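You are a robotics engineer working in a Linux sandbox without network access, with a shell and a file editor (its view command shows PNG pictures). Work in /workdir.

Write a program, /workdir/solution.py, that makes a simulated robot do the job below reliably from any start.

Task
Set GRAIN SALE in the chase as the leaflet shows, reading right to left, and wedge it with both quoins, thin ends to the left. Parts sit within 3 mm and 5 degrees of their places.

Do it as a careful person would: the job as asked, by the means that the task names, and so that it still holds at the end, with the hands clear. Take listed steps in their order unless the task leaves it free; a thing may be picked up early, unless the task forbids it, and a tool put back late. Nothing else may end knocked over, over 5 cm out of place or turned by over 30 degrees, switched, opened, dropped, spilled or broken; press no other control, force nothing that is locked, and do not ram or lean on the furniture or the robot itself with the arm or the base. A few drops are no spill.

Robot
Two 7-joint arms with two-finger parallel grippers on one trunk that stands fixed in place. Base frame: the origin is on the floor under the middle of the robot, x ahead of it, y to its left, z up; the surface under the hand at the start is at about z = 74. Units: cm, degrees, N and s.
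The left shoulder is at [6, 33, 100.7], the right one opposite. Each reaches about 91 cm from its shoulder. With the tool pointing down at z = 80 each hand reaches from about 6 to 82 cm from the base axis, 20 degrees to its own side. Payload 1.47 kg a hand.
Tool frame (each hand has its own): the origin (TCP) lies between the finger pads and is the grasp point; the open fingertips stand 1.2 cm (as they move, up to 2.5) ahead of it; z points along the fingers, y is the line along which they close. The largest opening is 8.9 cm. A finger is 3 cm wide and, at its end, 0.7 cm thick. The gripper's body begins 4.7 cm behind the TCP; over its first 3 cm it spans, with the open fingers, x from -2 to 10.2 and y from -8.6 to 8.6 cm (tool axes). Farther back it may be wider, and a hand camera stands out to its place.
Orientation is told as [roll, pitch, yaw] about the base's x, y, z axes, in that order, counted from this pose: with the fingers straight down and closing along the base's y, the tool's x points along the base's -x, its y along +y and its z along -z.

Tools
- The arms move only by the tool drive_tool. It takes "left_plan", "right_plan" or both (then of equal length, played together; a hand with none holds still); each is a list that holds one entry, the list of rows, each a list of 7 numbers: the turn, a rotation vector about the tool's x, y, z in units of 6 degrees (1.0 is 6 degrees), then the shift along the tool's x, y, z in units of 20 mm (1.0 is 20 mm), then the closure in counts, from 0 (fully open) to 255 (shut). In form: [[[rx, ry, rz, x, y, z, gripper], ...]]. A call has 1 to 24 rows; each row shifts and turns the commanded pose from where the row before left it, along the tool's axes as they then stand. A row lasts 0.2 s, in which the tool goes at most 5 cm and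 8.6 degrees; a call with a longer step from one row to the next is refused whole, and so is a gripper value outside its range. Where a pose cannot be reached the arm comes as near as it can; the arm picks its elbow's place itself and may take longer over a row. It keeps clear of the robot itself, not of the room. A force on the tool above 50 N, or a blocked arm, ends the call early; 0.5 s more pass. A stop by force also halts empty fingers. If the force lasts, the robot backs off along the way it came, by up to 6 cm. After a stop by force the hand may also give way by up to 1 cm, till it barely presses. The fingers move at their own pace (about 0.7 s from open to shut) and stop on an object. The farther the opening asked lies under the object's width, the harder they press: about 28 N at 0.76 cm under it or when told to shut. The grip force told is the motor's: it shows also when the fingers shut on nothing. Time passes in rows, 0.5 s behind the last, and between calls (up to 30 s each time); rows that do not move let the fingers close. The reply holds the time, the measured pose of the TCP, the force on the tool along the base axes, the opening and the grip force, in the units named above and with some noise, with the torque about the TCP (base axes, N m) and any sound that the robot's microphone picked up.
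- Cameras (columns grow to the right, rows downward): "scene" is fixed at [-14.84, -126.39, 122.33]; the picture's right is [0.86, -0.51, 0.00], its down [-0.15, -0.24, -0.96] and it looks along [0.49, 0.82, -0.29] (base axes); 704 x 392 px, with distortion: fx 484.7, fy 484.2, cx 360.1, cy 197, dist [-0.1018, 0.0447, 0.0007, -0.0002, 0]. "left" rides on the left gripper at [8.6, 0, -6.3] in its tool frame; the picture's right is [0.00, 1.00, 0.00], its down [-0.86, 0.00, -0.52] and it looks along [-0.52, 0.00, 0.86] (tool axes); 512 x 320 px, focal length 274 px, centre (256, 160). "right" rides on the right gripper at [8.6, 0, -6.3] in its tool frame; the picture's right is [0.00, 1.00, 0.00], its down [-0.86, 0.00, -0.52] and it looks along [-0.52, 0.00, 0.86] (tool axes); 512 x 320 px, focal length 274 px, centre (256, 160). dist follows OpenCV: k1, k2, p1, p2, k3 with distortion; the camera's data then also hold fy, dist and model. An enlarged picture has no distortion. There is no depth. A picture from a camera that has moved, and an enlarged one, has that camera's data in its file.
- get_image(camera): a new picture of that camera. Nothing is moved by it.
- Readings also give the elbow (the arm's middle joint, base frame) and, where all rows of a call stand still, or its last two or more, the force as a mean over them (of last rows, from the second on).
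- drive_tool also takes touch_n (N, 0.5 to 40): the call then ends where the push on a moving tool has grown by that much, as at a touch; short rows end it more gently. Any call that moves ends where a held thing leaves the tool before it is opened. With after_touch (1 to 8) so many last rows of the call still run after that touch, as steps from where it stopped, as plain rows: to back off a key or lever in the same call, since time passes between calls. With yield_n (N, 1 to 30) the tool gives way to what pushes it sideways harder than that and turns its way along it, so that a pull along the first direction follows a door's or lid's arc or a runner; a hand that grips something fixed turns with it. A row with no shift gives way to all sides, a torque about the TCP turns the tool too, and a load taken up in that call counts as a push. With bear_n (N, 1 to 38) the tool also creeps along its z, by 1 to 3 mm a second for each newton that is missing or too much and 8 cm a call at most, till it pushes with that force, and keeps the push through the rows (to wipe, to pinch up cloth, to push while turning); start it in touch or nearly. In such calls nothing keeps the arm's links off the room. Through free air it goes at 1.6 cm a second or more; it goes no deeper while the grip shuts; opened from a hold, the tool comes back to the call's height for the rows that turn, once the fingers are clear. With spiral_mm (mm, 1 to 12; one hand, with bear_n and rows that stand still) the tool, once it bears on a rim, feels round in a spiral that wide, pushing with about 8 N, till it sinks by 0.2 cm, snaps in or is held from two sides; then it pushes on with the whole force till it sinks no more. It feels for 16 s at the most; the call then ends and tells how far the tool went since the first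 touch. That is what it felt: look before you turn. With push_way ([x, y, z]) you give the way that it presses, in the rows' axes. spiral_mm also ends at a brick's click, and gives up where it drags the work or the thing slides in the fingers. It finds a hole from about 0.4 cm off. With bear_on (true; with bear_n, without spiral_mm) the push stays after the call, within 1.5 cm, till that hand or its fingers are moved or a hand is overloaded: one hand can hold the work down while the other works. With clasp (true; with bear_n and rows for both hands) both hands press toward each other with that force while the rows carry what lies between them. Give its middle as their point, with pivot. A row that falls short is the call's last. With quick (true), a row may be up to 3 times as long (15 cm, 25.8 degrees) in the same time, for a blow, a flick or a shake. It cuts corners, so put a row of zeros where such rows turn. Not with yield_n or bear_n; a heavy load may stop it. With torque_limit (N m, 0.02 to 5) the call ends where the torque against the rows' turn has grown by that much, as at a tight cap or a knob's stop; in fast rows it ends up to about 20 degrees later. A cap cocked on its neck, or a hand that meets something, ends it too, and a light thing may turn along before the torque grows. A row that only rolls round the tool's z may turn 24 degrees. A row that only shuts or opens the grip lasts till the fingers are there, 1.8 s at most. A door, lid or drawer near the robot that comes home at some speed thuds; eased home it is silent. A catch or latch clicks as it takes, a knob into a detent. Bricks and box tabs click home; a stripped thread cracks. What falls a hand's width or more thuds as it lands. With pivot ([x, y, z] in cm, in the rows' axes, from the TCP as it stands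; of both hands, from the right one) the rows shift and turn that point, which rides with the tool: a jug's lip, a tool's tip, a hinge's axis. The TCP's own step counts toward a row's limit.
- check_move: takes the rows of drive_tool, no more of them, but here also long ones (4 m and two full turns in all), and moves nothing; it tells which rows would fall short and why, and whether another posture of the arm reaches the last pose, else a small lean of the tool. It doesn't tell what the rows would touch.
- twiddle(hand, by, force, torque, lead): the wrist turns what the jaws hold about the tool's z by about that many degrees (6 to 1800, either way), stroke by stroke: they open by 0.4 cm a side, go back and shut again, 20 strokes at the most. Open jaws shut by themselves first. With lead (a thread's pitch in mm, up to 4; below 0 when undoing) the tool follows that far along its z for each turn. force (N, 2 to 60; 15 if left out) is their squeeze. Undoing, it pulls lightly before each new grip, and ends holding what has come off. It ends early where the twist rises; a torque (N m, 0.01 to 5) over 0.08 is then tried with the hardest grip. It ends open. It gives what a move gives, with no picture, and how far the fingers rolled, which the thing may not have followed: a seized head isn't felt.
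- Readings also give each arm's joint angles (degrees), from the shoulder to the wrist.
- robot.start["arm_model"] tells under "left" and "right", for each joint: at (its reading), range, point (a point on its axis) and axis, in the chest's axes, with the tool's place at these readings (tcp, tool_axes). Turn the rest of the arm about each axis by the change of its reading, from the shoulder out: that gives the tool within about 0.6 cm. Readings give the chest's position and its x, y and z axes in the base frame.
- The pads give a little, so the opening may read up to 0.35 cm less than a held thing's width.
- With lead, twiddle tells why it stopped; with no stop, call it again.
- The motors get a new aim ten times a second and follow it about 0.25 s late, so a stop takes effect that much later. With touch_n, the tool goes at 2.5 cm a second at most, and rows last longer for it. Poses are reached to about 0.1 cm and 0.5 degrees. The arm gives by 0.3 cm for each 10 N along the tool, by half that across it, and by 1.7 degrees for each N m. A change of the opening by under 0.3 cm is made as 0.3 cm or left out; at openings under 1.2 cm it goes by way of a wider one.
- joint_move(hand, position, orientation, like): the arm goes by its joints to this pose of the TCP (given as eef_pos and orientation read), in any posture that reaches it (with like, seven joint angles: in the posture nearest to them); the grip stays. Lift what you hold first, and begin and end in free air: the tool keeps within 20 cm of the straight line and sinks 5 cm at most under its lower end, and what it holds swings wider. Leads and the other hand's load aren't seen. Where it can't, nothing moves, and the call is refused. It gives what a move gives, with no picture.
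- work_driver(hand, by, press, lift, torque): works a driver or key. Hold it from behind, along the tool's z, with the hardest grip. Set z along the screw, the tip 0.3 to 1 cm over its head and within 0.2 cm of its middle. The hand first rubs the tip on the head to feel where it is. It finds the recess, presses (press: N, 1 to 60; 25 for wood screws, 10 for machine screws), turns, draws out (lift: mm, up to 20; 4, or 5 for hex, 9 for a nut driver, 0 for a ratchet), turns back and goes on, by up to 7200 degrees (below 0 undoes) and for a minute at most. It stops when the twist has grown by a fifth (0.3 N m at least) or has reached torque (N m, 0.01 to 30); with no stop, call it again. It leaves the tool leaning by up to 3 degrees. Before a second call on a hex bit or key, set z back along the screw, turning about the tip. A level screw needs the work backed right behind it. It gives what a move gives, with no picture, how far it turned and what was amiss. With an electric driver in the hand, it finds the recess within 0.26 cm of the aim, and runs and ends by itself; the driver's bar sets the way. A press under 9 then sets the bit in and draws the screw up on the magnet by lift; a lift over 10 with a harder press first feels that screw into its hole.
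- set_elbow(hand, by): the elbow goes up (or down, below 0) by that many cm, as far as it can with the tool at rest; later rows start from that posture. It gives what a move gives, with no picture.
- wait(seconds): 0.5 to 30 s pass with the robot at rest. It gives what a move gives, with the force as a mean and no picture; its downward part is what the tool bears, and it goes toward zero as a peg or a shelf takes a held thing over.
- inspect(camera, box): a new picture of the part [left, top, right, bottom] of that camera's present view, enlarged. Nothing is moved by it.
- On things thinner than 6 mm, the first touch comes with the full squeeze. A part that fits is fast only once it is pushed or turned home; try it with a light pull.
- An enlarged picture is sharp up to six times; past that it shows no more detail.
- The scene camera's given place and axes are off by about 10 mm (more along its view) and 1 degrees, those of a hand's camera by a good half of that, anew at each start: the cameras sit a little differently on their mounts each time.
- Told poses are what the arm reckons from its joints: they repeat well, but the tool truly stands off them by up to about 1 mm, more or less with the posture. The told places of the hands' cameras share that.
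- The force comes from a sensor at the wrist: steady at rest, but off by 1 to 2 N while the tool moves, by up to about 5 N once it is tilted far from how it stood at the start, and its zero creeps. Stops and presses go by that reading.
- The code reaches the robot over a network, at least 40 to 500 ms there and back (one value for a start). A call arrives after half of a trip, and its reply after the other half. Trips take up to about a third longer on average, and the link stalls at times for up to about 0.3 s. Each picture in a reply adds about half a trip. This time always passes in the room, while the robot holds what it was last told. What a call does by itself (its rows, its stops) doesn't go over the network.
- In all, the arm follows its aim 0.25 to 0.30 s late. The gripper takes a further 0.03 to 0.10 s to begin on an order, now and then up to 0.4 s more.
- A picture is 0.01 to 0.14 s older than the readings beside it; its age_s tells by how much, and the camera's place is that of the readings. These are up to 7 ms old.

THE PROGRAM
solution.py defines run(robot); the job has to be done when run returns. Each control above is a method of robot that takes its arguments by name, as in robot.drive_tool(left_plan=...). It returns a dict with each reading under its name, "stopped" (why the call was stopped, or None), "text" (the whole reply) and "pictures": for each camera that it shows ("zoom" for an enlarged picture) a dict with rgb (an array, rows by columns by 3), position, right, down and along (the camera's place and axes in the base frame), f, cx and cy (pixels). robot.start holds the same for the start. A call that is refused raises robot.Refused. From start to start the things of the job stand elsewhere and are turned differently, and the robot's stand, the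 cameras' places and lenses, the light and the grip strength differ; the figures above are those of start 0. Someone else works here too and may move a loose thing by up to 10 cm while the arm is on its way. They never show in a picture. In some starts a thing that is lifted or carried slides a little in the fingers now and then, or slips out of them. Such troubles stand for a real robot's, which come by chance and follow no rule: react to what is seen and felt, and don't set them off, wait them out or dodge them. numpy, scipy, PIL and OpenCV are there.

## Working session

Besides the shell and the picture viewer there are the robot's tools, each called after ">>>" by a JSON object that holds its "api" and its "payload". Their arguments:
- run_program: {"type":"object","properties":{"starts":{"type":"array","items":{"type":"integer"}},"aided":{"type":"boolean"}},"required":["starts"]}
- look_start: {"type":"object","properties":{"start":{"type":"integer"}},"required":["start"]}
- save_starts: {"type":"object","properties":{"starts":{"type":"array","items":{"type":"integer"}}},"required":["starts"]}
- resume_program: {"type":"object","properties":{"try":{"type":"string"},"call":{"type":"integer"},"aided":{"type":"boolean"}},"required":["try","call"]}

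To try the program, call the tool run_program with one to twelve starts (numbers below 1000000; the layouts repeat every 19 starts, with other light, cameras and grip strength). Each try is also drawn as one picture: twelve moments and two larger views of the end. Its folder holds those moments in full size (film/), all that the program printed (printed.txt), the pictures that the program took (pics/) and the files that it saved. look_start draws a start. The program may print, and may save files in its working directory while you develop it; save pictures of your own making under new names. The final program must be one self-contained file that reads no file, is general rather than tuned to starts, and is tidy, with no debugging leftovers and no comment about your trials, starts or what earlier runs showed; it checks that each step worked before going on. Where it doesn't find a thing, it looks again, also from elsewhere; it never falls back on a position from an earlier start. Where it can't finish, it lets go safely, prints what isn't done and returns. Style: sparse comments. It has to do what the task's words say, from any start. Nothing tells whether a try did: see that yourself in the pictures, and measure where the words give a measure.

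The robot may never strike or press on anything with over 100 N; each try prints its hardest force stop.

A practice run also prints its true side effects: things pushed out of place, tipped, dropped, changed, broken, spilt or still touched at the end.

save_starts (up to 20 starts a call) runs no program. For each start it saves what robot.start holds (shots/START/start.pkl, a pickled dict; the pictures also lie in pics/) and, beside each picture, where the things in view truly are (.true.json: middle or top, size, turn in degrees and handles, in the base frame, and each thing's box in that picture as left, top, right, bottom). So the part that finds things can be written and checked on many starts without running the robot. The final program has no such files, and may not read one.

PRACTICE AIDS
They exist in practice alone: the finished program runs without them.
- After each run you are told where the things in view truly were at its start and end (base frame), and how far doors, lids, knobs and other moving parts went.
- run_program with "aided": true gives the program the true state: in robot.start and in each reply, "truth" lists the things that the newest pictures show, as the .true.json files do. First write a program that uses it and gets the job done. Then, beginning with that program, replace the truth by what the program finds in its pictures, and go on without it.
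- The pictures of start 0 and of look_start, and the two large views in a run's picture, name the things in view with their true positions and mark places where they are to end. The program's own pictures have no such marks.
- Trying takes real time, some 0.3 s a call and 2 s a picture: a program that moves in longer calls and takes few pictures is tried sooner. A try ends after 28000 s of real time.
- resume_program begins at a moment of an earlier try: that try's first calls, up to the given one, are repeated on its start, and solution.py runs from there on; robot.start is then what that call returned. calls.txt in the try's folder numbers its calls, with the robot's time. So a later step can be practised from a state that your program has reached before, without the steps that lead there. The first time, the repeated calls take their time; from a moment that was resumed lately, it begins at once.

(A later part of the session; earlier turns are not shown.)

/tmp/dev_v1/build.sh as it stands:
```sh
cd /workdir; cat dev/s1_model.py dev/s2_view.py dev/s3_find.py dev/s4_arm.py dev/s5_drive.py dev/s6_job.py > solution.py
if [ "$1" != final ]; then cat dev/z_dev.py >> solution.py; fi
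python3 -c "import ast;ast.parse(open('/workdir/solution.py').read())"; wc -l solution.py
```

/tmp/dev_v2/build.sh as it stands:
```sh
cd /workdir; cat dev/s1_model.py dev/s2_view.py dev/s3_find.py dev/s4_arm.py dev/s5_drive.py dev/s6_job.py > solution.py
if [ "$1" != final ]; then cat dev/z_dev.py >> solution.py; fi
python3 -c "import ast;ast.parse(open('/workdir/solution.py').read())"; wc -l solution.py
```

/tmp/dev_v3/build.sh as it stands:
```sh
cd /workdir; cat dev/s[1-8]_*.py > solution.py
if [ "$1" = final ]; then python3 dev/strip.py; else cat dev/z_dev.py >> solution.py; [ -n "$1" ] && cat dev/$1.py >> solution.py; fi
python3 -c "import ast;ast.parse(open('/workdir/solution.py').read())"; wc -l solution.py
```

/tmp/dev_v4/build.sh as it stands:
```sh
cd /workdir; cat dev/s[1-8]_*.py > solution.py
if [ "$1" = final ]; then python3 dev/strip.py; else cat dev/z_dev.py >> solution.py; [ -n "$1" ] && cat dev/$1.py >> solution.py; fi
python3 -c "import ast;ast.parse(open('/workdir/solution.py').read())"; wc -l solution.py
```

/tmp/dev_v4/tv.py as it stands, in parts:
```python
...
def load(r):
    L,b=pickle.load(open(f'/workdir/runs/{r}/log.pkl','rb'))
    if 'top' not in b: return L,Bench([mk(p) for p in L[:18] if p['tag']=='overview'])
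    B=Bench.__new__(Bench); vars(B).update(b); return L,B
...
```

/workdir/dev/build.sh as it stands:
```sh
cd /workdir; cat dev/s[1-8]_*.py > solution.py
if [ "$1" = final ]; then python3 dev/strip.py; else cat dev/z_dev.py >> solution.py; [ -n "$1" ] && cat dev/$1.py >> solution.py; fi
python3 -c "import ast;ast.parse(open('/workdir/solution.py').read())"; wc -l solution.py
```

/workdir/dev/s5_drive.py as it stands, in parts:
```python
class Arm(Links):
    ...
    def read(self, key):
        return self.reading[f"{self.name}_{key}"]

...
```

```bash
cd /workdir; sh dev/build.sh; grep -c INJECT solution.py; for s in 0 13; do echo == $s; grep -E "RETRY|failed|guesses|gauge|relay|hand_over|LOST|NO ROOM|MISSING|cpu|Traceback|Error" runs/019_start$s/notes.txt | cut -c1-175 | head -60; done
```

```text
2143 solution.py
0
== 0
 277.7 p33 RETRY-INJECT I [-6.19  2.09  4.2 ][0.  0.  1.4]
 280.3 p33 failed settle<_travel2<go<set_in<bring<advance<work<run
 280.3 p33 RETRY it slipped out of the fingers
 315.1 p44 guesses I [48.99  6.54 75.5 ] 5 [48.95  6.43 74.  ][  0.    0.  118.7] [0. 0. 1.]1.34 [0. 0. 1.]1.32 [ 0.  0. -1.]0.52 [ 0.  0. -1.]0.52
 400.7 p51 RETRY-INJECT A [-3.04  4.02  4.2 ][ 0.   0.  -6.5]
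 403.5 p51 failed settle<_travel2<go<set_in<bring<advance<work<run
 403.5 p51 RETRY it slipped out of the fingers
 474.6 p68 guesses A [52.29 -3.6  75.5 ] 5 [52.76 -3.59 76.81][13.  -3.5 82.2] [0.2 0.1 1. ]0.59
 512.4 p78 guesses A [ 61.93 -66.98  75.5 ] 5 [ 59.78 -71.64  76.5 ][81.  46.5 46.5] [0. 1. 0.]0.08 [ 0. -1.  0.]0.08 [0. 1. 0.]0.07 [ 0. -1.  0.]0.06
 572.8 p94 guesses A [53.02 -2.59 75.5 ] 5 [52.82 -3.66 76.86][  3.1  10.5 -94.8] [-0.1 -0.1  1. ]0.68
 611.6 p104 guesses A [ 52.81 -66.91  75.5 ] 5 [ 50.66 -71.56  76.5 ][-52.2  91.  -91. ] [ 0. -1.  0.]0.08 [0. 1. 0.]0.07 [ 0. -1.  0.]0.07 [0. 1. 0.]0.06
 611.6 p104 failed hunt<retrieve<advance<work<run<run<<module><_run_code
 611.6 p104 RETRY it is not to be seen
 677.9 p121 guesses A [52.23 -3.56 75.5 ] 5 [52.94 -3.64 76.78][ 10.5   9.6 -92.8] [-0.2  0.   1. ]0.60
 716.5 p131 guesses A [ 58.09 -67.06  75.5 ] 5 [ 56.77 -71.03  77.32][ 98.9  14.1 -19.2] [-0.4  0.9 -0.2]0.11
 775.0 p147 guesses A [53.1  -2.59 75.5 ] 5 [52.81 -3.59 76.79][  2.2  12.7 -94.9] [-0.2 -0.1  1. ]0.66
 814.7 p157 guesses A [ 52.86 -66.95  75.5 ] 5 [ 52.73 -72.77  76.5 ][-81.  -46.5  46.5] [ 0. -1.  0.]0.08 [0. 1. 0.]0.07 [ 0. -1.  0.]0.07 [0. 1. 0.]0.07
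 814.7 p157 failed hunt<retrieve<advance<work<run<run<<module><_run_code
 814.7 p157 RETRY it is not to be seen
 882.6 p174 guesses A [52.28 -3.58 75.5 ] 5 [52.86 -3.59 76.77][ 11.7  11.2 -92.5] [-0.3 -0.   1. ]0.58
 922.2 p184 guesses A [ 58.97 -67.06  75.5 ] 5 [ 58.1  -72.99  76.63][ 47.5 -77.  -85.2] [0.1 1.  0.2]0.08
 954.1 p194 guesses A [25.62  5.93 75.5 ] 5 [19.27  7.   77.7 ][51.1 42.  74.2] [0.  0.9 0.5]0.09
1013.0 p210 guesses A [52.71 -2.55 75.5 ] 5 [52.8  -3.55 76.85][  3.3  12.2 -94.9] [-0.2 -0.1  1. ]0.67
1052.5 p220 guesses A [ 52.82 -66.94  75.5 ] 5 [ 52.68 -72.76  76.5 ][ 52.2 -91.  -91. ] [0. 1. 0.]0.08 [ 0. -1.  0.]0.07 [ 0. -1.  0.]0.07 [0. 1. 0.]0.07
1052.5 p220 failed hunt<retrieve<advance<work<run<run<<module><_run_code
1052.5 p220 RETRY it is not to be seen
1122.0 p237 guesses A [52.34 -3.56 75.5 ] 5 [52.9  -3.63 76.76][ 11.8   9.5 -92.9] [-0.2  0.   1. ]0.58
1160.6 p247 guesses A [ 58.73 -67.04  75.5 ] 5 [ 58.59 -72.86  76.5 ][ 52.2 -91.  -91. ] [0. 1. 0.]0.09 [ 0. -1.  0.]0.08 [0. 1. 0.]0.08 [ 0. -1.  0.]0.07
1218.9 p263 guesses A [53.26 -2.61 75.5 ] 5 [52.82 -3.62 76.78][ -5.8  -7.1 -88. ] [0.1 0.  1. ]0.72
1258.6 p273 guesses A [ 51.94 -66.89  75.5 ] 5 [ 51.8  -73.29  76.83][ 42.4 -88.9 -87.6] [0.1 1.  0.1]0.11
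1258.6 p273 failed hunt<retrieve<advance<work<run<run<<module><_run_code
1258.6 p273 RETRY it is not to be seen
1326.5 p290 guesses A [52.19 -3.56 75.5 ] 5 [52.8  -3.63 76.85][  3.1  12.6 -96.3] [-0.2 -0.1  1. ]0.66
1366.4 p300 guesses A [ 57.46 -67.11  75.5 ] 5 [ 55.31 -71.6   76.5 ][81.  46.5 46.5] [0. 1. 0.]0.08 [ 0. -1.  0.]0.07 [0. 1. 0.]0.07 [ 0. -1.  0.]0.06
1398.0 p310 guesses A [25.57  5.82 75.5 ] 5 [18.31  5.29 78.81][44.2 50.7 56.2] [-0.3  0.9  0.4]0.07
1457.0 p326 guesses A [53.06 -2.55 75.5 ] 5 [52.81 -3.58 76.79][  3.2  11.3 -94.6] [-0.2 -0.1  1. ]0.69
1494.0 p336 guesses A [ 52.75 -66.92  75.5 ] 5 [ 50.61 -71.57  76.5 ][81.  46.5 46.5] [0. 1. 0.]0.07 [ 0. -1.  0.]0.06 [0. 1. 0.]0.06 [ 0. -1.  0.]0.06
1494.0 p336 failed hunt<retrieve<advance<work<run<run<<module><_run_code
1494.0 p336 RETRY it is not to be seen
1559.4 p353 guesses A [52.29 -3.55 75.5 ] 5 [52.95 -3.7  76.76][  5.  -12.4  88.6] [ 0.2 -0.1  1. ]0.60
1599.4 p363 guesses A [ 57.59 -67.06  75.5 ] 5 [ 55.44 -71.55  76.5 ][-52.2  91.  -91. ] [ 0. -1.  0.]0.08 [0. 1. 0.]0.07 [ 0. -1.  0.]0.07 [0. 1. 0.]0.06
1631.1 p373 guesses A [ 25.8  -15.47  75.5 ] 5 [ 19.4  -14.35  76.89][ 67.4  57.7 111.6] [0.4 0.9 0.3]0.07
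1688.8 p389 guesses A [52.59 -2.59 75.5 ] 5 [52.97 -3.63 76.76][  5.  -12.3  88.9] [ 0.2 -0.1  1. ]0.64
1726.6 p399 guesses A [ 52.91 -66.89  75.5 ] 5 [ 52.77 -73.3   76.83][ 42.4 -88.9 -87.6] [0.1 1.  0.1]0.09
1726.6 p399 failed hunt<retrieve<advance<work<run<run<<module><_run_code
1726.6 p399 RETRY it is not to be seen
1794.3 p416 guesses A [52.36 -3.56 75.5 ] 5 [52.86 -3.65 76.72][  7.5  11.  -91.8] [-0.2 -0.   1. ]0.60
1832.4 p426 guesses A [ 56.   -66.88  75.5 ] 5 [ 55.86 -73.28  76.83][ 42.4 -88.9 -87.6] [0.1 1.  0.1]0.09
1863.8 p436 guesses A [ 25.68 -15.61  75.5 ] 5 [ 19.28 -14.48  76.89][ 67.4  57.7 111.6] [0.4 0.9 0.3]0.06
1921.9 p452 guesses A [53.04 -2.55 75.5 ] 5 [52.78 -3.55 76.83][  3.4  13.4 -94.6] [-0.2 -0.1  1. ]0.66
1961.2 p462 guesses A [ 52.88 -66.92  75.5 ] 5 [ 52.74 -73.33  76.83][ 42.4 -88.9 -87.6] [0.1 1.  0.1]0.09
1961.2 p462 failed hunt<retrieve<advance<work<run<run<<module><_run_code
1961.2 p462 RETRY it is not to be seen
2030.0 p479 guesses A [52.24 -3.58 75.5 ] 5 [52.92 -3.67 76.78][  6.  -13.4  88.4] [ 0.2 -0.1  1. ]0.59
2030.0 p479 failed call<_call2<jump<travel<_travel2<go
2030.0 p479 RETRY it found no way there; nothing moved
2030.0 p479 failed work<run<run<<module><_run_code<_run_module_as_main
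== 13
 149.2 p24 RETRY-INJECT short stick [-6.3  -2.86  4.2 ][ 0.   0.  -3.1]
 151.1 p24 failed settle<_travel2<go<set_in<bring<advance<work<run
 151.1 p24 RETRY it slipped out of the fingers
 179.2 p30 guesses short stick [62.63  5.32 75.5 ] 5 [62.59  5.1  76.98][-174.3  -12.     2.8] [-0.  -0.1 -1. ]1.84
 179.2 p30 relay short stick ('left', array([98.,  3.,  1.]), np.float64(1.7), array([58., 16.]), array([188.,   8.,  -0.]))
 227.3 p36 guesses short stick [58.05 15.98 75.5 ] 5 [58.07 16.   74.  ][  0.    0.  -81.9] [0. 0. 1.]1.86 [0. 0. 1.]1.86 [ 0.  0. -1.]1.84 [ 0.  0. -1.]1.84
 241.2 p36 gauge 1.73 [1.7  1.7  1.7  1.7  1.61 1.61 1.61 1.61] [0. 0. 1.]
 402.1 p52 RETRY-INJECT A [-3.1  -5.05  4.2 ][0.  0.  6.2]
 404.2 p52 failed settle<_travel2<go<set_in<bring<advance<work<run
 404.2 p52 RETRY it slipped out of the fingers
 430.5 p63 guesses A [59.03  6.16 75.5 ] 5 [59.09  6.72 74.7 ][  -0.   -0. -164.] [0. 0. 1.]1.58 [0. 0. 1.]1.26 [ 0.  0. -1.]0.51 [ 0.  0. -1.]0.51
 430.5 p63 relay A ('left', array([-74.,   0.,   0.]), np.float64(3.6), array([58., 18.]), array([-74.,   0.,   0.]))
 477.7 p74 guesses A [57.9  18.52 75.5 ] 5 [57.97 18.   74.  ][  -0.   -0. -164.] [0. 0. 1.]1.55 [0. 0. 1.]1.26 [ 0.  0. -1.]0.50 [ 0.  0. -1.]0.50
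 596.3 p85 RETRY-INJECT G [ 4.61 -3.43  4.2 ][ 0.   0.  -7.1]
 598.4 p85 failed settle<_travel2<go<set_in<bring<advance<work<run
 598.4 p85 RETRY it slipped out of the fingers
 626.6 p96 guesses G [35.07 -6.28 75.5 ] 5 [29.48 -5.09 76.78][44.7 58.2 78.2] [-0.1  0.9  0.4]0.06
 675.7 p112 guesses G [51.89  3.34 75.5 ] 5 [51.88  3.62 74.7 ][  -0.    -0.  -177.4] [0. 0. 1.]1.48 [0. 0. 1.]1.36 [ 0.  0. -1.]0.55 [ 0.  0. -1.]0.54
 675.7 p112 relay G ('right', array([-87.,   0.,   0.]), np.float64(3.4), array([42., 14.]), array([228.,   0.,   0.]))
 724.1 p123 guesses G [34.76 26.05 75.5 ] 5 [29.17 27.17 76.92][ 75.6  50.8 100.3] [0.4 0.9 0.2]0.09
 748.8 p133 guesses G [41.81 14.29 75.5 ] 5 [41.99 14.01 74.  ][  0.    0.  137.8] [0. 0. 1.]1.56 [0. 0. 1.]1.41 [ 0.  0. -1.]0.58 [ 0.  0. -1.]0.57
1020.1 p156 RETRY-INJECT A [ 2.35 -6.15  4.2 ][0.  0.  0.8]
1022.3 p156 failed settle<_travel2<go<set_in<bring<advance<work<run
1022.3 p156 RETRY it slipped out of the fingers
1048.7 p167 guesses A [53.63  6.25 75.5 ] 5 [53.79  6.62 75.1 ][  11.5   17.1 -164.5] [-0.2 -0.2  1. ]1.40
1048.7 p167 relay A ('left', array([-76.,   1.,   9.]), np.float64(3.6), array([48., 16.]), array([-77., -10.,   0.]))
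1097.6 p178 guesses A [47.99 16.31 75.5 ] 5 [47.99 15.97 74.  ][  -0.    -0.  -166.7] [0. 0. 1.]1.63 [0. 0. 1.]1.35 [ 0.  0. -1.]0.47 [ 0.  0. -1.]0.47
1220.6 p189 RETRY-INJECT quad [4.26 2.37 4.2 ][  0.    0.  -32.2]
1222.8 p189 failed settle<_travel2<go<set_in<bring<advance<work<run
1222.8 p189 RETRY it slipped out of the fingers
1254.5 p200 guesses quad [ 35.19 -10.84  75.5 ] 5 [ 30.43 -13.03  77.63][ -6.8 129.7  90.9] [-0.3  0.9 -0.3]0.14
1276.3 p210 guesses quad [49.39 -1.18 75.5 ] 5 [53.53 -2.64 79.24][-154.5   34.9   60.3] [-0.7 -0.  -0.7]0.68
1321.0 p226 guesses quad [35.29 -9.32 75.5 ] 5 [32.27 -9.75 77.22][  37.2  139.3 -101.1] [-0.3 -0.9 -0.3]0.06
1343.3 p236 guesses quad [35.22  3.33 75.5 ] 5 [37.46  3.71 75.91][-161.4  -26.   -53.9] [ 0.6 -0.  -0.8]0.57
1373.5 p246 guesses quad [ 61.21 -51.56  75.5 ] 5 [ 62.2  -53.95  74.  ][ -0.   -0.  -92.3] [0. 0. 1.]0.29 [0. 0. 1.]0.29 [ 0.  0. -1.]0.27 [ 0.  0. -1.]0.27
1423.8 p262 guesses quad [ 51.54 -52.27  75.5 ] 5 [ 56.86 -53.86  75.79][-126.2  112.5   16.6] [-0.3 -0.  -1. ]0.38
1452.5 p272 guesses quad [54.35 67.89 75.5 ] 5 [52.24 68.78 75.34][-82.9  80.7  61.9] [-1.   0.  -0.3]0.21
1476.1 p282 guesses quad [35.37  7.77 75.5 ] 5 [31.57  7.47 76.62][-47.8 145.3  -2.5] [-0.4 -0.2 -0.9]0.07
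1476.1 p282 failed hunt<retrieve<advance<work<run<run<<module><_run_code
1476.1 p282 RETRY it is not to be seen
1507.8 p293 guesses quad [49.36 -1.07 75.5 ] 5 [53.61 -1.77 78.93][ -13.2 -149.5   15. ] [ 0.5 -0.2 -0.9]0.55
1531.2 p303 guesses quad [35.45 18.51 75.5 ] 5 [32.39 18.63 76.86][  -2.6 -102.2  -51.1] [ 0.8  0.5 -0.1]0.10
1556.1 p313 guesses quad [ 35.18 -12.4   75.5 ] 5 [ 31.68 -10.59  77.66][ 28.3 147.3 -98.4] [-0.2 -0.9 -0.4]0.07
1604.1 p329 guesses quad [35.07 -9.35 75.5 ] 5 [31.49 -8.92 77.73][ -6.3 104.2  93.2] [-0.5  0.8  0. ]0.19
1627.0 p339 guesses quad [35.39  3.54 75.5 ] 5 [37.52  3.66 75.93][-163.4  -25.2  -49.4] [ 0.6 -0.  -0.8]0.57
1650.7 p349 guesses quad [ 61.15 -51.56  75.5 ] 5 [ 61.63 -53.88  75.77][-123.1  117.3   14.5] [-0.2 -0.  -1. ]0.34
1702.0 p365 guesses quad [ 54.21 -52.3   75.5 ] 5 [ 57.37 -53.78  74.  ][ 0.   0.  90.5] [0. 0. 1.]0.31 [0. 0. 1.]0.31 [ 0.  0. -1.]0.28 [ 0.  0. -1.]0.28
1731.0 p375 guesses quad [55.08 67.93 75.5 ] 5 [52.36 68.77 75.34][-84.9  79.8  62.6] [-1.   0.  -0.3]0.22
1753.5 p385 guesses quad [34.91 -5.71 75.5 ] 5 [29.28 -5.57 76.79][95.2 30.4 54.4] [ 0.3  0.9 -0.1]0.10
1753.5 p385 failed hunt<retrieve<advance<work<run<run<<module><_run_code
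1753.5 p385 RETRY it is not to be seen
1783.5 p396 guesses quad [ 35.17 -12.38  75.5 ] 5 [ 32.42 -13.29  74.4 ][ -4.6 -19.3 -26.8] [0.3 0.  0.9]0.08
1806.1 p406 guesses quad [35.3  17.96 75.5 ] 5 [32.43 17.89 76.54][ -8.8 -94.  -42.6] [ 0.9  0.4 -0. ]0.10
1828.7 p416 guesses quad [49.35 -1.06 75.5 ] 5 [53.55 -2.13 79.58][ -39.6 -148.1   -1.6] [ 0.4 -0.1 -0.9]0.59
1877.7 p432 guesses quad [35.2  -9.21 75.5 ] 5 [ 31.49 -10.09  76.67][  64.9  -95.9 -111.6] [-0.3  0.9 -0. ]0.10
1900.1 p442 guesses quad [35.34  3.4  75.5 ] 5 [37.53  3.87 75.9 ][-167.2  -26.5  -40.8] [ 0.5 -0.  -0.9]0.54
1922.3 p452 guesses quad [ 61.1  -51.65  75.5 ] 5 [ 63.12 -54.31  74.88][-58.5 -59.3 -74.7] [1.  0.  0.2]0.33
1972.2 p468 guesses quad [ 54.68 -52.31  75.5 ] 5 [ 57.   -54.29  74.87][-57.5 -57.  -76.2] [ 1.  -0.   0.3]0.37
2001.1 p478 guesses quad [54.66 67.93 75.5 ] 5 [52.01 70.56 74.9 ][ 66.5  71.  -66.5] [-1.  0.  0.]0.22 [1. 0. 0.]0.22 [0. 0. 1.]0.21 [0. 0. 1.]0.20
2029.0 p488 guesses quad [ 35.46 -45.8   75.5 ] 5 [ 32.32 -47.    78.09][ -56.4 -134.2   88.8] [-0.2 -0.9 -0.4]0.10
```

```bash
cd /workdir; python3 - <<'EOF'
import glob,re
for f in sorted(glob.glob('runs/0[01]*/notes.txt')):
    if '019_' in f: continue
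    L=open(f).read().split('\n')
    for i,l in enumerate(L):
        if 'RETRY' in l and 'slip' in l:
            pl=[x for x in L[:i] if ' plan ' in x]; co=[x for x in L[:i] if 'close_on' in x or 'offset' in x]
            g=[x for x in L[i:i+14] if 'guesses' in x]
            t=float(l.split()[0]); t0=float(co[-1].split()[0]) if co else 0
            print(f.split('/')[1], f"{t-t0:5.1f}", L[i-1].split()[-1][:32], '|', ' '.join(pl[-1].split()[3:7])[:34] if pl else '', '|', ' '.join(g[0].split()[3:])[:95] if g else '')
EOF
```

```text
010_start14   6.2 fingers | red quoin [ 61.45 | 
010_start2   5.9 fingers | rule [ 60.58 -15.79] | 
011_start14   4.8 settle<jump<travel<go<set_in<bri | A [33.48 -7.43] left | [0. 0. 1.]1.57 [0. 0. 1.]1.30 [ 0. 0. -1.]0.66 [ 0. 0. -1.]0.65
011_start2   4.0 settle<jump<travel<go<set_in<bri | N [74.68 39.62] left | [0. 0. 1.]1.91 [0. 0. 1.]1.85 [ 0. 0. -1.]0.49 [ 0. 0. -1.]0.48
012_start12   4.2 settle<jump<travel<go<set_in<bri | N [65.82 24.53] left | [0. 0. 1.]1.83 [0. 0. 1.]1.77 [ 0. 0. -1.]0.55 [ 0. 0. -1.]0.54
012_start12   4.5 settle<jump<travel<go<set_in<bri | E [43.67 29.95] left | [0. 0. 1.]0.78 [0. 0. 1.]0.68 [ 0. 0. -1.]0.52 [ 0. 0. -1.]0.52 [1. 0. 0.]0.37 [-1. 0. 0.]0.37
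012_start6   3.5 settle<jump<travel<go<set_in<bri | N [69.59 40.04] left | [0. 0. 1.]1.85 [0. 0. 1.]1.81 [ 0. 0. -1.]0.47 [ 0. 0. -1.]0.46
017_start18   6.6 settle<travel<go<set_in<bring<ad | green quoin [ 50.47 | green quoin [ 48.77 -11.89 75.5 ] 5 [ 48.88 -11.91 74. ][ -0. -0. -136.9] [0. 0. 1.]1.75 [ 0. 0
018_start114   1.7 settle<move<lift<take<bring<adva | foot stick [ 42.19 | foot stick [ 43.47 -25.08 75.5 ] 5 [ 42.28 -25.04 74. ][ -0. -0. -166.4] [0. 0. 1.]1.98 [ 0. 0.
018_start115   4.0 settle<travel<go<set_in<bring<ad | N [69.99 19.52] left | N [69.84 18.64 75.5 ] 5 [69.78 18.47 74. ][ 0. 0. 44.2] [0. 0. 1.]1.89 [0. 0. 1.]1.84 [ 0. 0. -
018_start116   2.1 settle<move<lift<take<bring<adva | A [50.47 39.06] left | A [50.5 39.54 75.5 ] 5 [50.72 39.34 74. ][ 0. 0. -83.1] [0. 0. 1.]1.59 [0. 0. 1.]1.31 [ 0. 0. -
018_start121   4.2 settle<travel<go<set_in<bring<ad | quad [ 69.35 -31.47] | quad [ 68.92 -30.87 75.5 ] 5 [ 68.89 -30.81 74. ][ 0. 0. 82.8] [0. 0. 1.]1.64 [0. 0. 1.]1.63 [ 
018_start123   3.3 settle<travel<go<set_in<bring<ad | N [64.79 20.95] left | N [64.99 20.89 75.5 ] 5 [64.98 20.72 74. ][ -0. -0. -122.8] [0. 0. 1.]1.85 [0. 0. 1.]1.79 [ 0. 
018_start123   2.1 settle<move<lift<take<bring<adva | E [56.34 23.32] left | E [35.25 35.08 75.5 ] 5 [34.62 37.2 76.18][-148.5 2.3 99.8] [-0.9 -0. -0.4]0.33
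```

```bash
cd /workdir; for s in 5 7 14 17; do echo == $s; grep -E "RETRY|guesses|gauge|relay|hand_over|LOST|NO ROOM|MISSING|cpu|Traceback|Error" runs/019_start$s/notes.txt | grep -v "slipped out" | cut -c1-135 | head -42; done
```

```text
== 5
 114.3 p20 RETRY-INJECT long stick [7.   2.78 4.2 ][ 0.   0.  -9.9]
 154.1 p26 guesses long stick [61.35 -3.74 75.5 ] 5 [61.27 -3.85 75.74][  -4.9   -5.5 -101.2] [0.1 0.  1. ]1.84
 154.1 p26 relay long stick ('left', array([259.,   2.,   1.]), np.float64(1.7), array([ 56., -12.]), array([-11.,   8.,   0.]))
 215.6 p32 guesses long stick [ 55.82 -11.86  75.5 ] 5 [ 55.89 -11.89  74.  ][  0.    0.  -11.4] [0. 0. 1.]1.94 [0. 0. 1.]1.94 [ 0.  0.
 231.5 p32 gauge 1.68 [1.7 1.7 1.7 1.7 1.6 1.6 1.6 1.6] [0. 0. 1.]
 442.4 p48 RETRY-INJECT I [-7.29  0.44  4.2 ][0.  0.  2.4]
 486.1 p59 guesses I [59.6  13.52 75.5 ] 5 [59.4  12.46 75.76][-42.5  35.8 100.7] [-0.7  0.1  0.7]1.03
 486.1 p59 relay I ('left', array([107.,  -2.,   3.]), np.float64(5.0), array([61.45, 16.98]), array([62., 40.,  0.]))
 581.7 p76 guesses I [61.47 16.6  75.5 ] 5 [60.91 15.66 74.8 ][-89.5 -53.6 -89.5] [1. 0. 0.]0.85 [-1.  0.  0.]0.85 [ 0.  0. -1.]0.71 [ 
 607.0 p80 guesses I [84.11 22.03 75.5 ] 2 [84.8  21.99 79.34][ 81.3 -45.8 -45.8] [0. 1. 0.]0.03
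 641.3 p90 guesses I [62.28 62.98 75.5 ] 5 [62.13 65.23 76.33][128.8 125.7   0. ] [ 0.  0. -1.]0.17 [ 0.  0. -1.]0.17 [1. 0. 0.]0.15 [-
 708.8 p106 guesses I [61.26 16.77 75.5 ] 5 [60.88 15.85 74.77][-38.5  66.   51.8] [-1.   0.   0.3]0.91
 746.9 p116 guesses I [57.44 63.04 75.5 ] 5 [56.53 63.97 74.8 ][-66.8  70.9  66.8] [-1.  0.  0.]0.19 [1. 0. 0.]0.19 [-1.  0.  0.]0.18 [
 785.8 p126 guesses I [ 53.85 -57.15  75.5 ] 5 [ 56.75 -60.44  76.33][178.7  21.8   0. ] [ 0.  0. -1.]0.15 [ 0.  0. -1.]0.14 [-1.  0.  
 785.8 p126 relay I ('left', array([61., -1.,  0.]), np.float64(5.0), array([55.43, 24.99]), array([61., 16., -0.]))
 801.8 p126 RETRY it is not where it was seen
 877.0 p143 guesses I [61.22 16.69 75.5 ] 5 [60.65 15.81 74.8 ][-89.6 -53.4 -89.6] [1. 0. 0.]1.01 [-1.  0.  0.]1.01 [ 0.  0. -1.]0.85 [
 903.8 p147 guesses I [84.27 22.04 75.5 ] 2 [84.95 21.99 79.34][ 81.3 -45.8 -45.8] [0. 1. 0.]0.07
 903.8 p147 relay I ('left', array([242., -22.,  -0.]), np.float64(5.0), array([59.81, 19.94]), array([197.,  58.,  -0.]))
 973.8 p158 guesses I [59.71 21.27 75.5 ] 5 [60.01 19.97 74.  ][ 0.   0.  17.2] [0. 0. 1.]1.17 [0. 0. 1.]1.16 [ 0.  0. -1.]0.47 [ 0.  0
1440.3 p189 RETRY-INJECT L [-11.4   -5.82   4.2 ][ 0.  0. 41.]
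1516.7 p206 guesses L [51.2  16.26 75.5 ] 5 [51.94 15.08 75.3 ][-46.  -81.2 -46. ] [1. 0. 0.]1.09 [-1.  0.  0.]0.98 [ 0.  0. -1.]0.76 [
1540.5 p210 guesses L [84.08 22.18 75.5 ] 2 [83.47 19.76 76.5 ][ 12.4 121.1 121.1] [0. 1. 0.]0.08 [ 0. -1.  0.]0.08 [ 0. -1.  0.]0.08 [
1574.8 p220 guesses L [62.36 63.04 75.5 ] 5 [63.  67.6 75.3][ 55.3 -77.1  55.3] [1. 0. 0.]0.14 [-1.  0.  0.]0.09 [0. 0. 1.]0.09 [ 0.  0
1574.8 p220 relay L ('left', array([-59., -22.,  -0.]), np.float64(5.0), array([52.1 , 19.83]), array([-59.,  58.,   0.]))
1637.7 p231 guesses L [51.94 19.79 75.5 ] 5 [51.99 19.81 74.  ][  0.    0.  -58.9] [0. 0. 1.]1.44 [0. 0. 1.]1.18 [ 0.  0. -1.]0.63 [ 0.
1765.5 p249 guesses A [70.76 33.04 75.5 ] 5 [70.73 32.92 74.  ][  0.    0.  169.3] [0. 0. 1.]1.64 [0. 0. 1.]1.37 [ 0.  0. -1.]0.51 [ 0.
1895.7 p266 guesses S [ 34.94 -29.81  75.5 ] 5 [ 31.29 -30.75  75.52][-103.1   -6.  -136.9] [ 1.  -0.   0.3]0.08
1927.7 p276 guesses S [45.46 -7.04 75.5 ] 5 [45.93 -5.82 74.  ][  0.    0.  166.1] [0. 0. 1.]1.45 [0. 0. 1.]1.27 [ 0.  0. -1.]0.48 [ 0.
2014.3 p283 RETRY-INJECT quad [11.68 -6.5   4.2 ][ 0.   0.  -1.2]
2060.4 p294 guesses quad [52.32 -8.66 75.5 ] 5 [52.39 -8.75 74.  ][ -0.  -0. -91.] [0. 0. 1.]1.65 [0. 0. 1.]1.65 [ 0.  0. -1.]1.63 [ 0.
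2081.9 p297 RETRY it is not where it was seen
2212.1 p310 guesses foot stick [ 46.09 -22.47  75.5 ] 5 [ 46.44 -21.24  74.  ][ 0.  0. 90.] [0. 0. 1.]1.93 [ 0.  0. -1.]1.88 [0. 0. 1.]
2227.6 p310 gauge 1.85 [1.83 1.84 1.8  1.6  1.6  1.8  1.61 1.61] [0. 0. 1.]
== 7
 106.9 p19 RETRY it is not where it was seen
 121.3 p20 spot MISSING
 144.9 p23 RETRY-INJECT long stick [ 1.89 -2.02  4.2 ][ 0.   0.  -3.4]
 182.9 p29 guesses long stick [57.14 -4.   75.5 ] 5 [56.84 -3.97 75.4 ][-1.2 -4.9 -4.6] [ 0.1 -0.   1. ]1.88
 182.9 p29 relay long stick ('right', array([-5.,  3., -1.]), np.float64(1.7), array([ 68., -14.]), array([265.,   8.,  -0.]))
 235.2 p35 guesses long stick [ 68.06 -13.93  75.5 ] 5 [ 68.01 -14.01  74.  ][ 0.   0.  85.4] [0. 0. 1.]1.91 [0. 0. 1.]1.91 [ 0.  0. -1
 250.3 p35 gauge 1.67 [1.7  1.7  1.7  1.7  1.61 1.61 1.61 1.61] [0. 0. 1.]
 447.1 p51 RETRY-INJECT I [3.74 6.87 4.2 ][ 0.   0.  59.7]
 482.5 p62 guesses I [58.71  5.56 75.5 ] 5 [58.47  5.02 76.22][  -1.9    4.4 -121.1] [-0.  -0.1  1. ]1.14
 482.5 p62 relay I ('right', array([-31.,   4.,   0.]), np.float64(1.6), array([48., 14.]), array([-76.,   0.,   0.]))
 541.6 p73 guesses I [48.03 14.06 75.5 ] 5 [48.06 13.92 74.  ][  -0.    -0.  -166.1] [0. 0. 1.]1.45 [0. 0. 1.]1.44 [ 0.  0. -1.]0.60 [ 
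 673.6 p84 RETRY-INJECT R [3.95 8.15 4.2 ][  0.    0.  -18.5]
 713.1 p95 guesses R [59.14  9.61 75.5 ] 5 [58.9   9.02 75.26][-29.7  -0.6   1.3] [ 0.  -0.5  0.9]1.44
 713.1 p95 relay R ('left', array([-89.,   2.,   0.]), np.float64(3.2), array([62., 18.]), array([-89.,  32.,   0.]))
 769.2 p106 guesses R [62.01 18.03 75.5 ] 5 [62.04 17.91 74.  ][0.  0.  1.7] [0. 0. 1.]1.70 [0. 0. 1.]1.54 [ 0.  0. -1.]0.46 [ 0.  0. -
 913.0 p117 RETRY-INJECT rule [  3.5 -13.2   4.2][  0.    0.  -51.7]
 950.2 p123 guesses rule [ 57.93 -14.95  75.5 ] 5 [ 58.23 -15.16  75.3 ][  6.4 -11.4 130.6] [ 0.1 -0.1  1. ]1.36
 950.2 p123 relay rule ('right', array([131.,  -0.,  -6.]), np.float64(0.8), array([ 62., -24.]), array([87.,  8., -0.]))
1000.4 p129 guesses rule [ 61.84 -27.33  75.5 ] 5 [ 62.03 -24.04  74.  ][ -0.  -0. -93.] [0. 0. 1.]1.45 [0. 0. 1.]1.44
1133.8 p140 RETRY-INJECT E [ -3.81 -10.91   4.2 ][ 0.   0.  50.4]
1171.6 p151 guesses E [ 48.91 -17.73  75.5 ] 5 [ 48.47 -17.75  76.33][  82.1 -160.2   -0. ] [ 0.  0. -1.]1.05 [ 0.  0. -1.]1.04 [1. 0. 
1201.6 p161 guesses E [35.02  6.98 75.5 ] 5 [28.24  4.86 79.42][13.  99.7 79.4] [-0.5  0.9  0. ]0.06
1201.6 p161 relay E ('right', array([-36., -22.,   0.]), np.float64(2.8), array([ 52.93, -18.67]), array([-36.,  58.,   0.]))
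1257.3 p172 guesses E [ 51.57 -18.54  75.5 ] 5 [ 53.33 -18.84  76.5 ][ 48.9 -94.2 -94.2] [0. 1. 0.]1.06 [ 0. -1.  0.]0.98 [0. 1. 0.]0.5
1257.3 p172 relay E ('right', array([-35., -22.,   0.]), np.float64(2.8), array([ 52.17, -18.12]), array([-35.,  58.,  -0.]))
1315.8 p183 guesses E [ 51.83 -18.12  75.5 ] 5 [ 52.08 -18.18  74.  ][  -0.    -0.  -126.9] [0. 0. 1.]1.53 [0. 0. 1.]1.29 [ 0.  0. -1.]
== 14
 127.5 p20 RETRY-INJECT long stick [4.35 7.24 4.2 ][0.  0.  0.5]
 168.7 p26 guesses long stick [56.04 -2.21 75.5 ] 5 [55.97 -2.21 77.16][-126.2  124.1  -16.4] [ 0.1 -0.2 -1. ]1.58
 168.7 p26 relay long stick ('right', array([-88.,   2.,   9.]), np.float64(1.7), array([ 62., -20.]), array([226.,   8.,  -0.]))
 224.3 p32 guesses long stick [ 61.92 -20.02  75.5 ] 5 [ 61.95 -19.94  74.  ][ 0.  0. 46.] [0. 0. 1.]1.92 [0. 0. 1.]1.92 [ 0.  0. -1.]1
 243.8 p32 gauge 1.73 [1.7 1.7 1.7 1.7 1.6 1.6 1.6 1.6] [0. 0. 1.]
 265.5 p34 RETRY it is not where it was seen
 280.8 p35 spot MISSING
 341.6 p44 guesses long stick [54.26  2.34 75.5 ] 5 [54.23  2.13 74.7 ][  0.    0.  -89.8] [0. 0. 1.]1.87 [0. 0. 1.]1.87 [ 0.  0. -1.]1
 631.6 p66 RETRY-INJECT R [2.72 1.38 4.2 ][0.  0.  4.5]
 671.3 p77 guesses R [51.26 -3.55 75.5 ] 5 [51.15 -2.13 76.3 ][ 65.7  71.5 -65.7] [-1.  0.  0.]1.03 [1. 0. 0.]0.99 [1. 0. 0.]0.66 [-1. 
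 671.3 p77 relay R ('left', array([5., 0., 0.]), np.float64(2.33), array([ 47.9 , -12.84]), array([5., 0., 0.]))
 732.8 p88 guesses R [ 47.93 -14.13  75.5 ] 5 [ 47.98 -12.8   75.6 ][ 66.8  70.8 -66.8] [-1.  0.  0.]1.27 [1. 0. 0.]1.23 [1. 0. 0.]0.86
 732.8 p88 relay R ('right', array([ 93., -22.,  -0.]), np.float64(5.0), array([ 47.99, -13.8 ]), array([93., 58.,  0.]))
 805.1 p99 guesses R [ 48.05 -14.16  75.5 ] 5 [ 48.07 -14.04  74.  ][  0.   0. -87.] [0. 0. 1.]1.76 [0. 0. 1.]1.56 [ 0.  0. -1.]0.44 [ 
 914.2 p107 RETRY something was in the way
1159.6 p123 RETRY-INJECT E [-3.49 -3.6   4.2 ][ 0.  0. -3.]
1202.5 p134 guesses E [44.83  4.5  75.5 ] 5 [45.25  4.44 74.7 ][ -0.   -0.  -91.6] [0. 0. 1.]1.55 [0. 0. 1.]1.33 [ 0.  0. -1.]0.54 [ 0.
1202.5 p134 relay E ('left', array([268.,   0.,   0.]), np.float64(5.0), array([46., 18.]), array([268.,   0.,   0.]))
1217.5 p134 RETRY it is not where it was seen
1258.7 p145 guesses E [45.    4.57 75.5 ] 5 [45.28  4.49 74.7 ][ -0.   -0.  -91.5] [0. 0. 1.]1.57 [0. 0. 1.]1.36 [ 0.  0. -1.]0.54 [ 0.
1258.7 p145 relay E ('left', array([-2.,  0.,  0.]), np.float64(2.8), array([46., 18.]), array([-2.,  0.,  0.]))
1277.8 p145 RETRY it is not where it was seen
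1316.2 p156 guesses E [45.09  4.65 75.5 ] 5 [45.24  4.7  74.7 ][ -0.   -0.  -91.7] [0. 0. 1.]1.61 [0. 0. 1.]1.40 [ 0.  0. -1.]0.58 [ 0.
1395.2 p162 RETRY-INJECT L [-3.56 -6.27  4.2 ][ 0.   0.  10.2]
1434.9 p173 guesses L [42.03  4.75 75.5 ] 5 [42.45  5.02 76.23][ -0.1  -7.  -79.4] [0.1 0.1 1. ]1.19
1434.9 p173 relay L ('left', array([-79.,   3.,   4.]), np.float64(5.0), array([32.,  8.]), array([-80.,   8.,   0.]))
1493.4 p184 guesses L [31.59  7.85 75.5 ] 5 [31.8   7.97 74.  ][  0.    0.  -80.9] [0. 0. 1.]1.47 [0. 0. 1.]1.23 [ 0.  0. -1.]0.67 [ 0.
1765.5 p203 RETRY-INJECT foot stick [11.14 -8.47  4.2 ][ 0.   0.  17.9]
1802.1 p209 guesses foot stick [40.35 -8.34 75.5 ] 5 [40.54 -9.34 75.98][  3.4  -2.2 -70.6] [-0.   0.1  1. ]1.95
1802.1 p209 relay foot stick ('left', array([-71.,   0.,   4.]), np.float64(1.83), array([ 37.85, -14.32]), array([-26.,   0.,   0.]))
1864.3 p215 guesses foot stick [ 37.01 -13.54  75.5 ] 5 [ 37.89 -14.34  74.  ][  0.    0.  -26.4] [0. 0. 1.]1.97 [ 0.  0. -1.]1.92 [-0.
1881.6 p215 gauge 1.84 [1.83 1.84 1.61 1.6  1.78 1.89 1.62 1.74] [0. 0. 1.]
2011.4 p234 guesses red quoin [ 49.97 -18.26  75.5 ] 5 [ 49.97 -18.14  74.  ][  0.    0.  -42.6] [0. 0. 1.]1.68 [ 0.  0. -1.]1.53 [ 0. 
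2024.4 p234 gauge 1.84 [1.84 1.85 1.84 1.91 2.05 2.12 2.12 2.06] [0. 0. 1.]
== 17
 105.2 p24 relay long stick ('right', array([ 59., -18.,  -0.]), np.float64(1.7), array([ 74., -30.]), array([ 59., -18.,  -0.]))
 148.7 p28 RETRY-INJECT long stick [ 6.05 -1.59  4.2 ][  0.    0.  -24.8]
 179.3 p34 guesses long stick [58.28 -1.68 75.5 ] 5 [58.13 -1.65 75.56][ -1.   -6.4 -41.4] [0.1 0.  1. ]1.81
 179.3 p34 relay long stick ('right', array([-41.,   2.,   1.]), np.float64(1.7), array([ 56., -16.]), array([ 4.,  8., -0.]))
 222.9 p40 guesses long stick [ 56.02 -16.03  75.5 ] 5 [ 56.02 -15.95  74.  ][  -0.    -0.  -176.6] [0. 0. 1.]1.87 [0. 0. 1.]1.86 [ 0. 
 235.1 p40 gauge 1.68 [1.7  1.7  1.7  1.7  1.61 1.61 1.61 1.61] [0. 0. 1.]
 287.0 p45 relay short stick ('left', array([-38., -18.,   0.]), np.float64(1.7), array([62., 18.]), array([-38., -18.,   0.]))
 428.2 p58 RETRY-INJECT I [-4.43  9.65  4.2 ][0.  0.  2.4]
 460.9 p69 guesses I [39.8  21.53 75.5 ] 5 [33.88 21.88 76.82][95.2 30.4 54.4] [ 0.3  0.9 -0.1]0.04
 485.5 p79 guesses I [48.26 18.03 75.5 ] 5 [48.38 17.7  76.33][174.7  43.3   0. ] [ 0.  0. -1.]1.31 [ 0.  0. -1.]1.31 [0. 0. 1.]0.84 [0
 485.5 p79 relay I ('left', array([118., -22.,  -0.]), np.float64(1.6), array([46.9 , 18.34]), array([163.,  58.,   0.]))
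 535.9 p90 guesses I [39.77 31.6  75.5 ] 5 [34.85 31.02 76.37][ 27.6  83.2 118.3] [-0.   0.9  0.3]0.08
 558.4 p100 guesses I [39.78 -1.04 75.5 ] 5 [38.3  -2.84 74.8 ][ 117.1   19.4 -117.1] [-1.  0.  0.]0.05 [0. 0. 1.]0.05 [1. 0. 0.]0.05 [
 607.2 p116 guesses I [47.47 19.03 75.5 ] 5 [46.4  18.51 76.5 ][76.3 56.9 56.9] [0. 1. 0.]1.17 [ 0. -1.  0.]1.17 [ 0. -1.  0.]0.75 [0. 
 636.1 p126 guesses I [60.42 63.02 75.5 ] 5 [63.65 63.39 74.8 ][-75.4 -65.1 -75.4] [1. 0. 0.]0.24 [-1.  0.  0.]0.24 [ 0.  0. -1.]0.20 [
 664.6 p136 guesses I [ 62.05 -57.33  75.5 ] 5 [ 62.42 -58.32  74.23][ 13.  -12.6  90.8] [0.3 0.  1. ]0.25
 664.6 p136 relay I ('right', array([163., -22.,  -0.]), np.float64(1.6), array([47.81, 18.06]), array([163.,  58.,   0.]))
 717.1 p147 guesses I [39.9  34.49 75.5 ] 5 [33.98 34.85 76.82][95.2 30.4 54.4] [ 0.3  0.9 -0.1]0.08
 742.5 p157 guesses I [47.46 18.31 75.5 ] 5 [47.76 18.05 74.  ][  -0.    -0.  -106.8] [0. 0. 1.]1.51 [0. 0. 1.]1.50 [ 0.  0. -1.]0.63 [
 852.8 p168 RETRY-INJECT R [ 4.57 11.32  4.2 ][ 0.   0.  43.7]
 881.8 p179 guesses R [57.74 11.9  75.5 ] 5 [58.88 11.85 76.5 ][-15.7 -76.7  25.8] [ 0.9 -0.4  0.2]1.11
 881.8 p179 relay R ('left', array([-86.,  -3., -12.]), np.float64(2.33), array([57.15, 18.2 ]), array([-80.,  24.,  -0.]))
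 929.2 p190 guesses R [55.86 18.71 75.5 ] 5 [57.17 18.27 75.6 ][  7.3 -89.8   7.3] [1. 0. 0.]1.05 [-1.  0.  0.]1.02 [1. 0. 0.]0.66 [-1.
 929.2 p190 relay R ('left', array([  9., -22.,   0.]), np.float64(5.0), array([56.12, 18.16]), array([54., 58., -0.]))
 977.8 p201 guesses R [55.75 17.97 75.5 ] 5 [55.92 17.84 74.  ][ 0.   0.  54.1] [0. 0. 1.]1.64 [0. 0. 1.]1.47 [ 0.  0. -1.]0.47 [ 0.  0
1027.4 p206 relay G ('left', array([262.,   0.,   0.]), np.float64(3.4), array([60., 18.]), array([262.,   0.,   0.]))
1119.8 p214 RETRY-INJECT rule [ 0.96 -2.21  4.2 ][0.  0.  0.6]
1151.5 p220 guesses rule [46.18 -0.16 75.5 ] 5 [53.07 -1.36 74.7 ][  0.    0.  169.6] [0. 0. 1.]1.29 [0. 0. 1.]1.28
1151.5 p220 relay rule ('right', array([170.,   0.,   0.]), np.float64(0.8), array([ 52., -14.]), array([170.,   0.,   0.]))
1196.6 p226 guesses rule [ 58.99 -15.33  75.5 ] 5 [ 52.13 -14.03  74.  ][  0.    0.  169.7] [0. 0. 1.]1.38 [0. 0. 1.]1.37
1448.4 p247 relay S ('left', array([ -7., -10.,   0.]), np.float64(3.0), array([64., 40.]), array([ -7., -10.,   0.]))
1599.3 p259 RETRY-INJECT foot stick [  0.41 -11.8    4.2 ][ 0.   0.  19.5]
1631.6 p265 guesses foot stick [ 50.48 -10.82  75.5 ] 5 [ 51.56 -11.41  74.  ][  0.    0.  -14.3] [0. 0. 1.]1.90 [ 0.  0. -1.]1.86 [-0.
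1648.0 p265 gauge 1.64 [1.87 1.85 2.06 2.34 2.07 2.22 2.19 2.34] [ 0.  0. -1.]
1651.1 p265 hand_over False
1651.1 p265 relay foot stick ('right', array([-10.,  -0.,  12.]), np.float64(1.57), array([ 53.94, -16.34]), array([170.,  -0.,  12.]))
1694.1 p271 guesses foot stick [ 55.17 -16.22  75.5 ] 5 [ 54.11 -15.63  74.  ][  0.    0.  166.4] [0. 0. 1.]1.93 [ 0.  0. -1.]1.88 [-0.
1704.9 p271 gauge 1.83 [1.83 1.84 1.6  1.6  1.78 1.6  1.6  1.77] [0. 0. 1.]
```

```bash
cd /workdir; cat dev/t12.py; python3 - <<'EOF'
import pickle
L,b=pickle.load(open('/workdir/runs/019_start0/log.pkl','rb'))
print([(i,p['tag']) for i,p in enumerate(L[50:70],50)])
print(L[60]['truth'] and L[60]['truth'][:2])
EOF
```

```text
import glob
exec(open('/workdir/dev/tv.py').read())
for f in ('s4_arm','s5_drive','s6_survey','s7_handle','s8_job'): exec(open(f'/workdir/dev/{f}.py').read())
steps=leaflet_steps(); out=[]
for r in sys.argv[1:]:
    L,B=load(r); anchor=[p for p in L if p['tag']=='spot'][0]['chase']
    for i,p in enumerate(L):
        if p['tag'] not in('inspect','set_in','review') or p['lost']: continue
        v=mk(p); n=len(p['placed'])
        if [q[0] for q in p['placed']]!=[s.name for s in steps[:n]]: continue
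        def things(c): return [Part(s.name,c@s.place) for s in steps[:n]]+[Part(a,b) for a,b in p['loose']]+([Part(p['carried'][0],v.tool@inv(p['carried'][1]))] if p['carried'] else [])
        ch=Part('chase',anchor)
        ps,fs,cs=fit(v,ch,ways(.12,.12,about_z=.4),things(anchor)); pw,fw,cw=fit(v,ch,ways(.6,.6,about_z=2),things(anchor))
        m=[np.nan]*3
        if p['tag']=='inspect':
            s=steps[n-1]; part=Part(s.name,anchor@s.place); o=things(anchor); del o[n-1]
            pp,sh,c=fit(v,part,ways(.5,.5,about_z=3),o+[ch])
            m=[(inv(s.place)@inv(c)@pp)[:2,3] for c in (anchor,ps,pw)]
            out.append((r,i,p['tag'],p['hand'],s.name,(inv(anchor)@ps)[:2,3],fs,(inv(anchor)@pw)[:2,3],fw,cs,m))
        else: out.append((r,i,p['tag'],p['hand'],'',(inv(anchor)@ps)[:2,3],fs,(inv(anchor)@pw)[:2,3],fw,cs,None))
pickle.dump(out,open(f'/tmp/t12_{sys.argv[1]}.pkl','wb'))
[(50, 'take'), (51, 'hunt'), (52, 'overview'), (53, 'overview'), (54, 'overview'), (55, 'overview'), (56, 'overview'), (57, 'overview'), (58, 'circle'), (59, 'enlarge'), (60, 'circle'), (61, 'enlarge'), (62, 'circle'), (63, 'enlarge'), (64, 'circle'), (65, 'enlarge'), (66, 'circle'), (67, 'enlarge'), (68, 'circle'), (69, 'enlarge')]
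[{'name': 'steel chase', 'centre': [48.9, -8.6, 75.0], 'size': [20.5, 19.4, 2.0], 'yaw': -87.0, 'tilt': 0, 'foot_top_z': [74.0, 76.0]}, {'name': 'long furniture stick', 'centre': [56.2, -8.2, 75.5], 'size': [17.4, 1.7, 1.6], 'yaw': -87.0, 'tilt': 0, 'foot_top_z': [74.7, 76.3]}]
```

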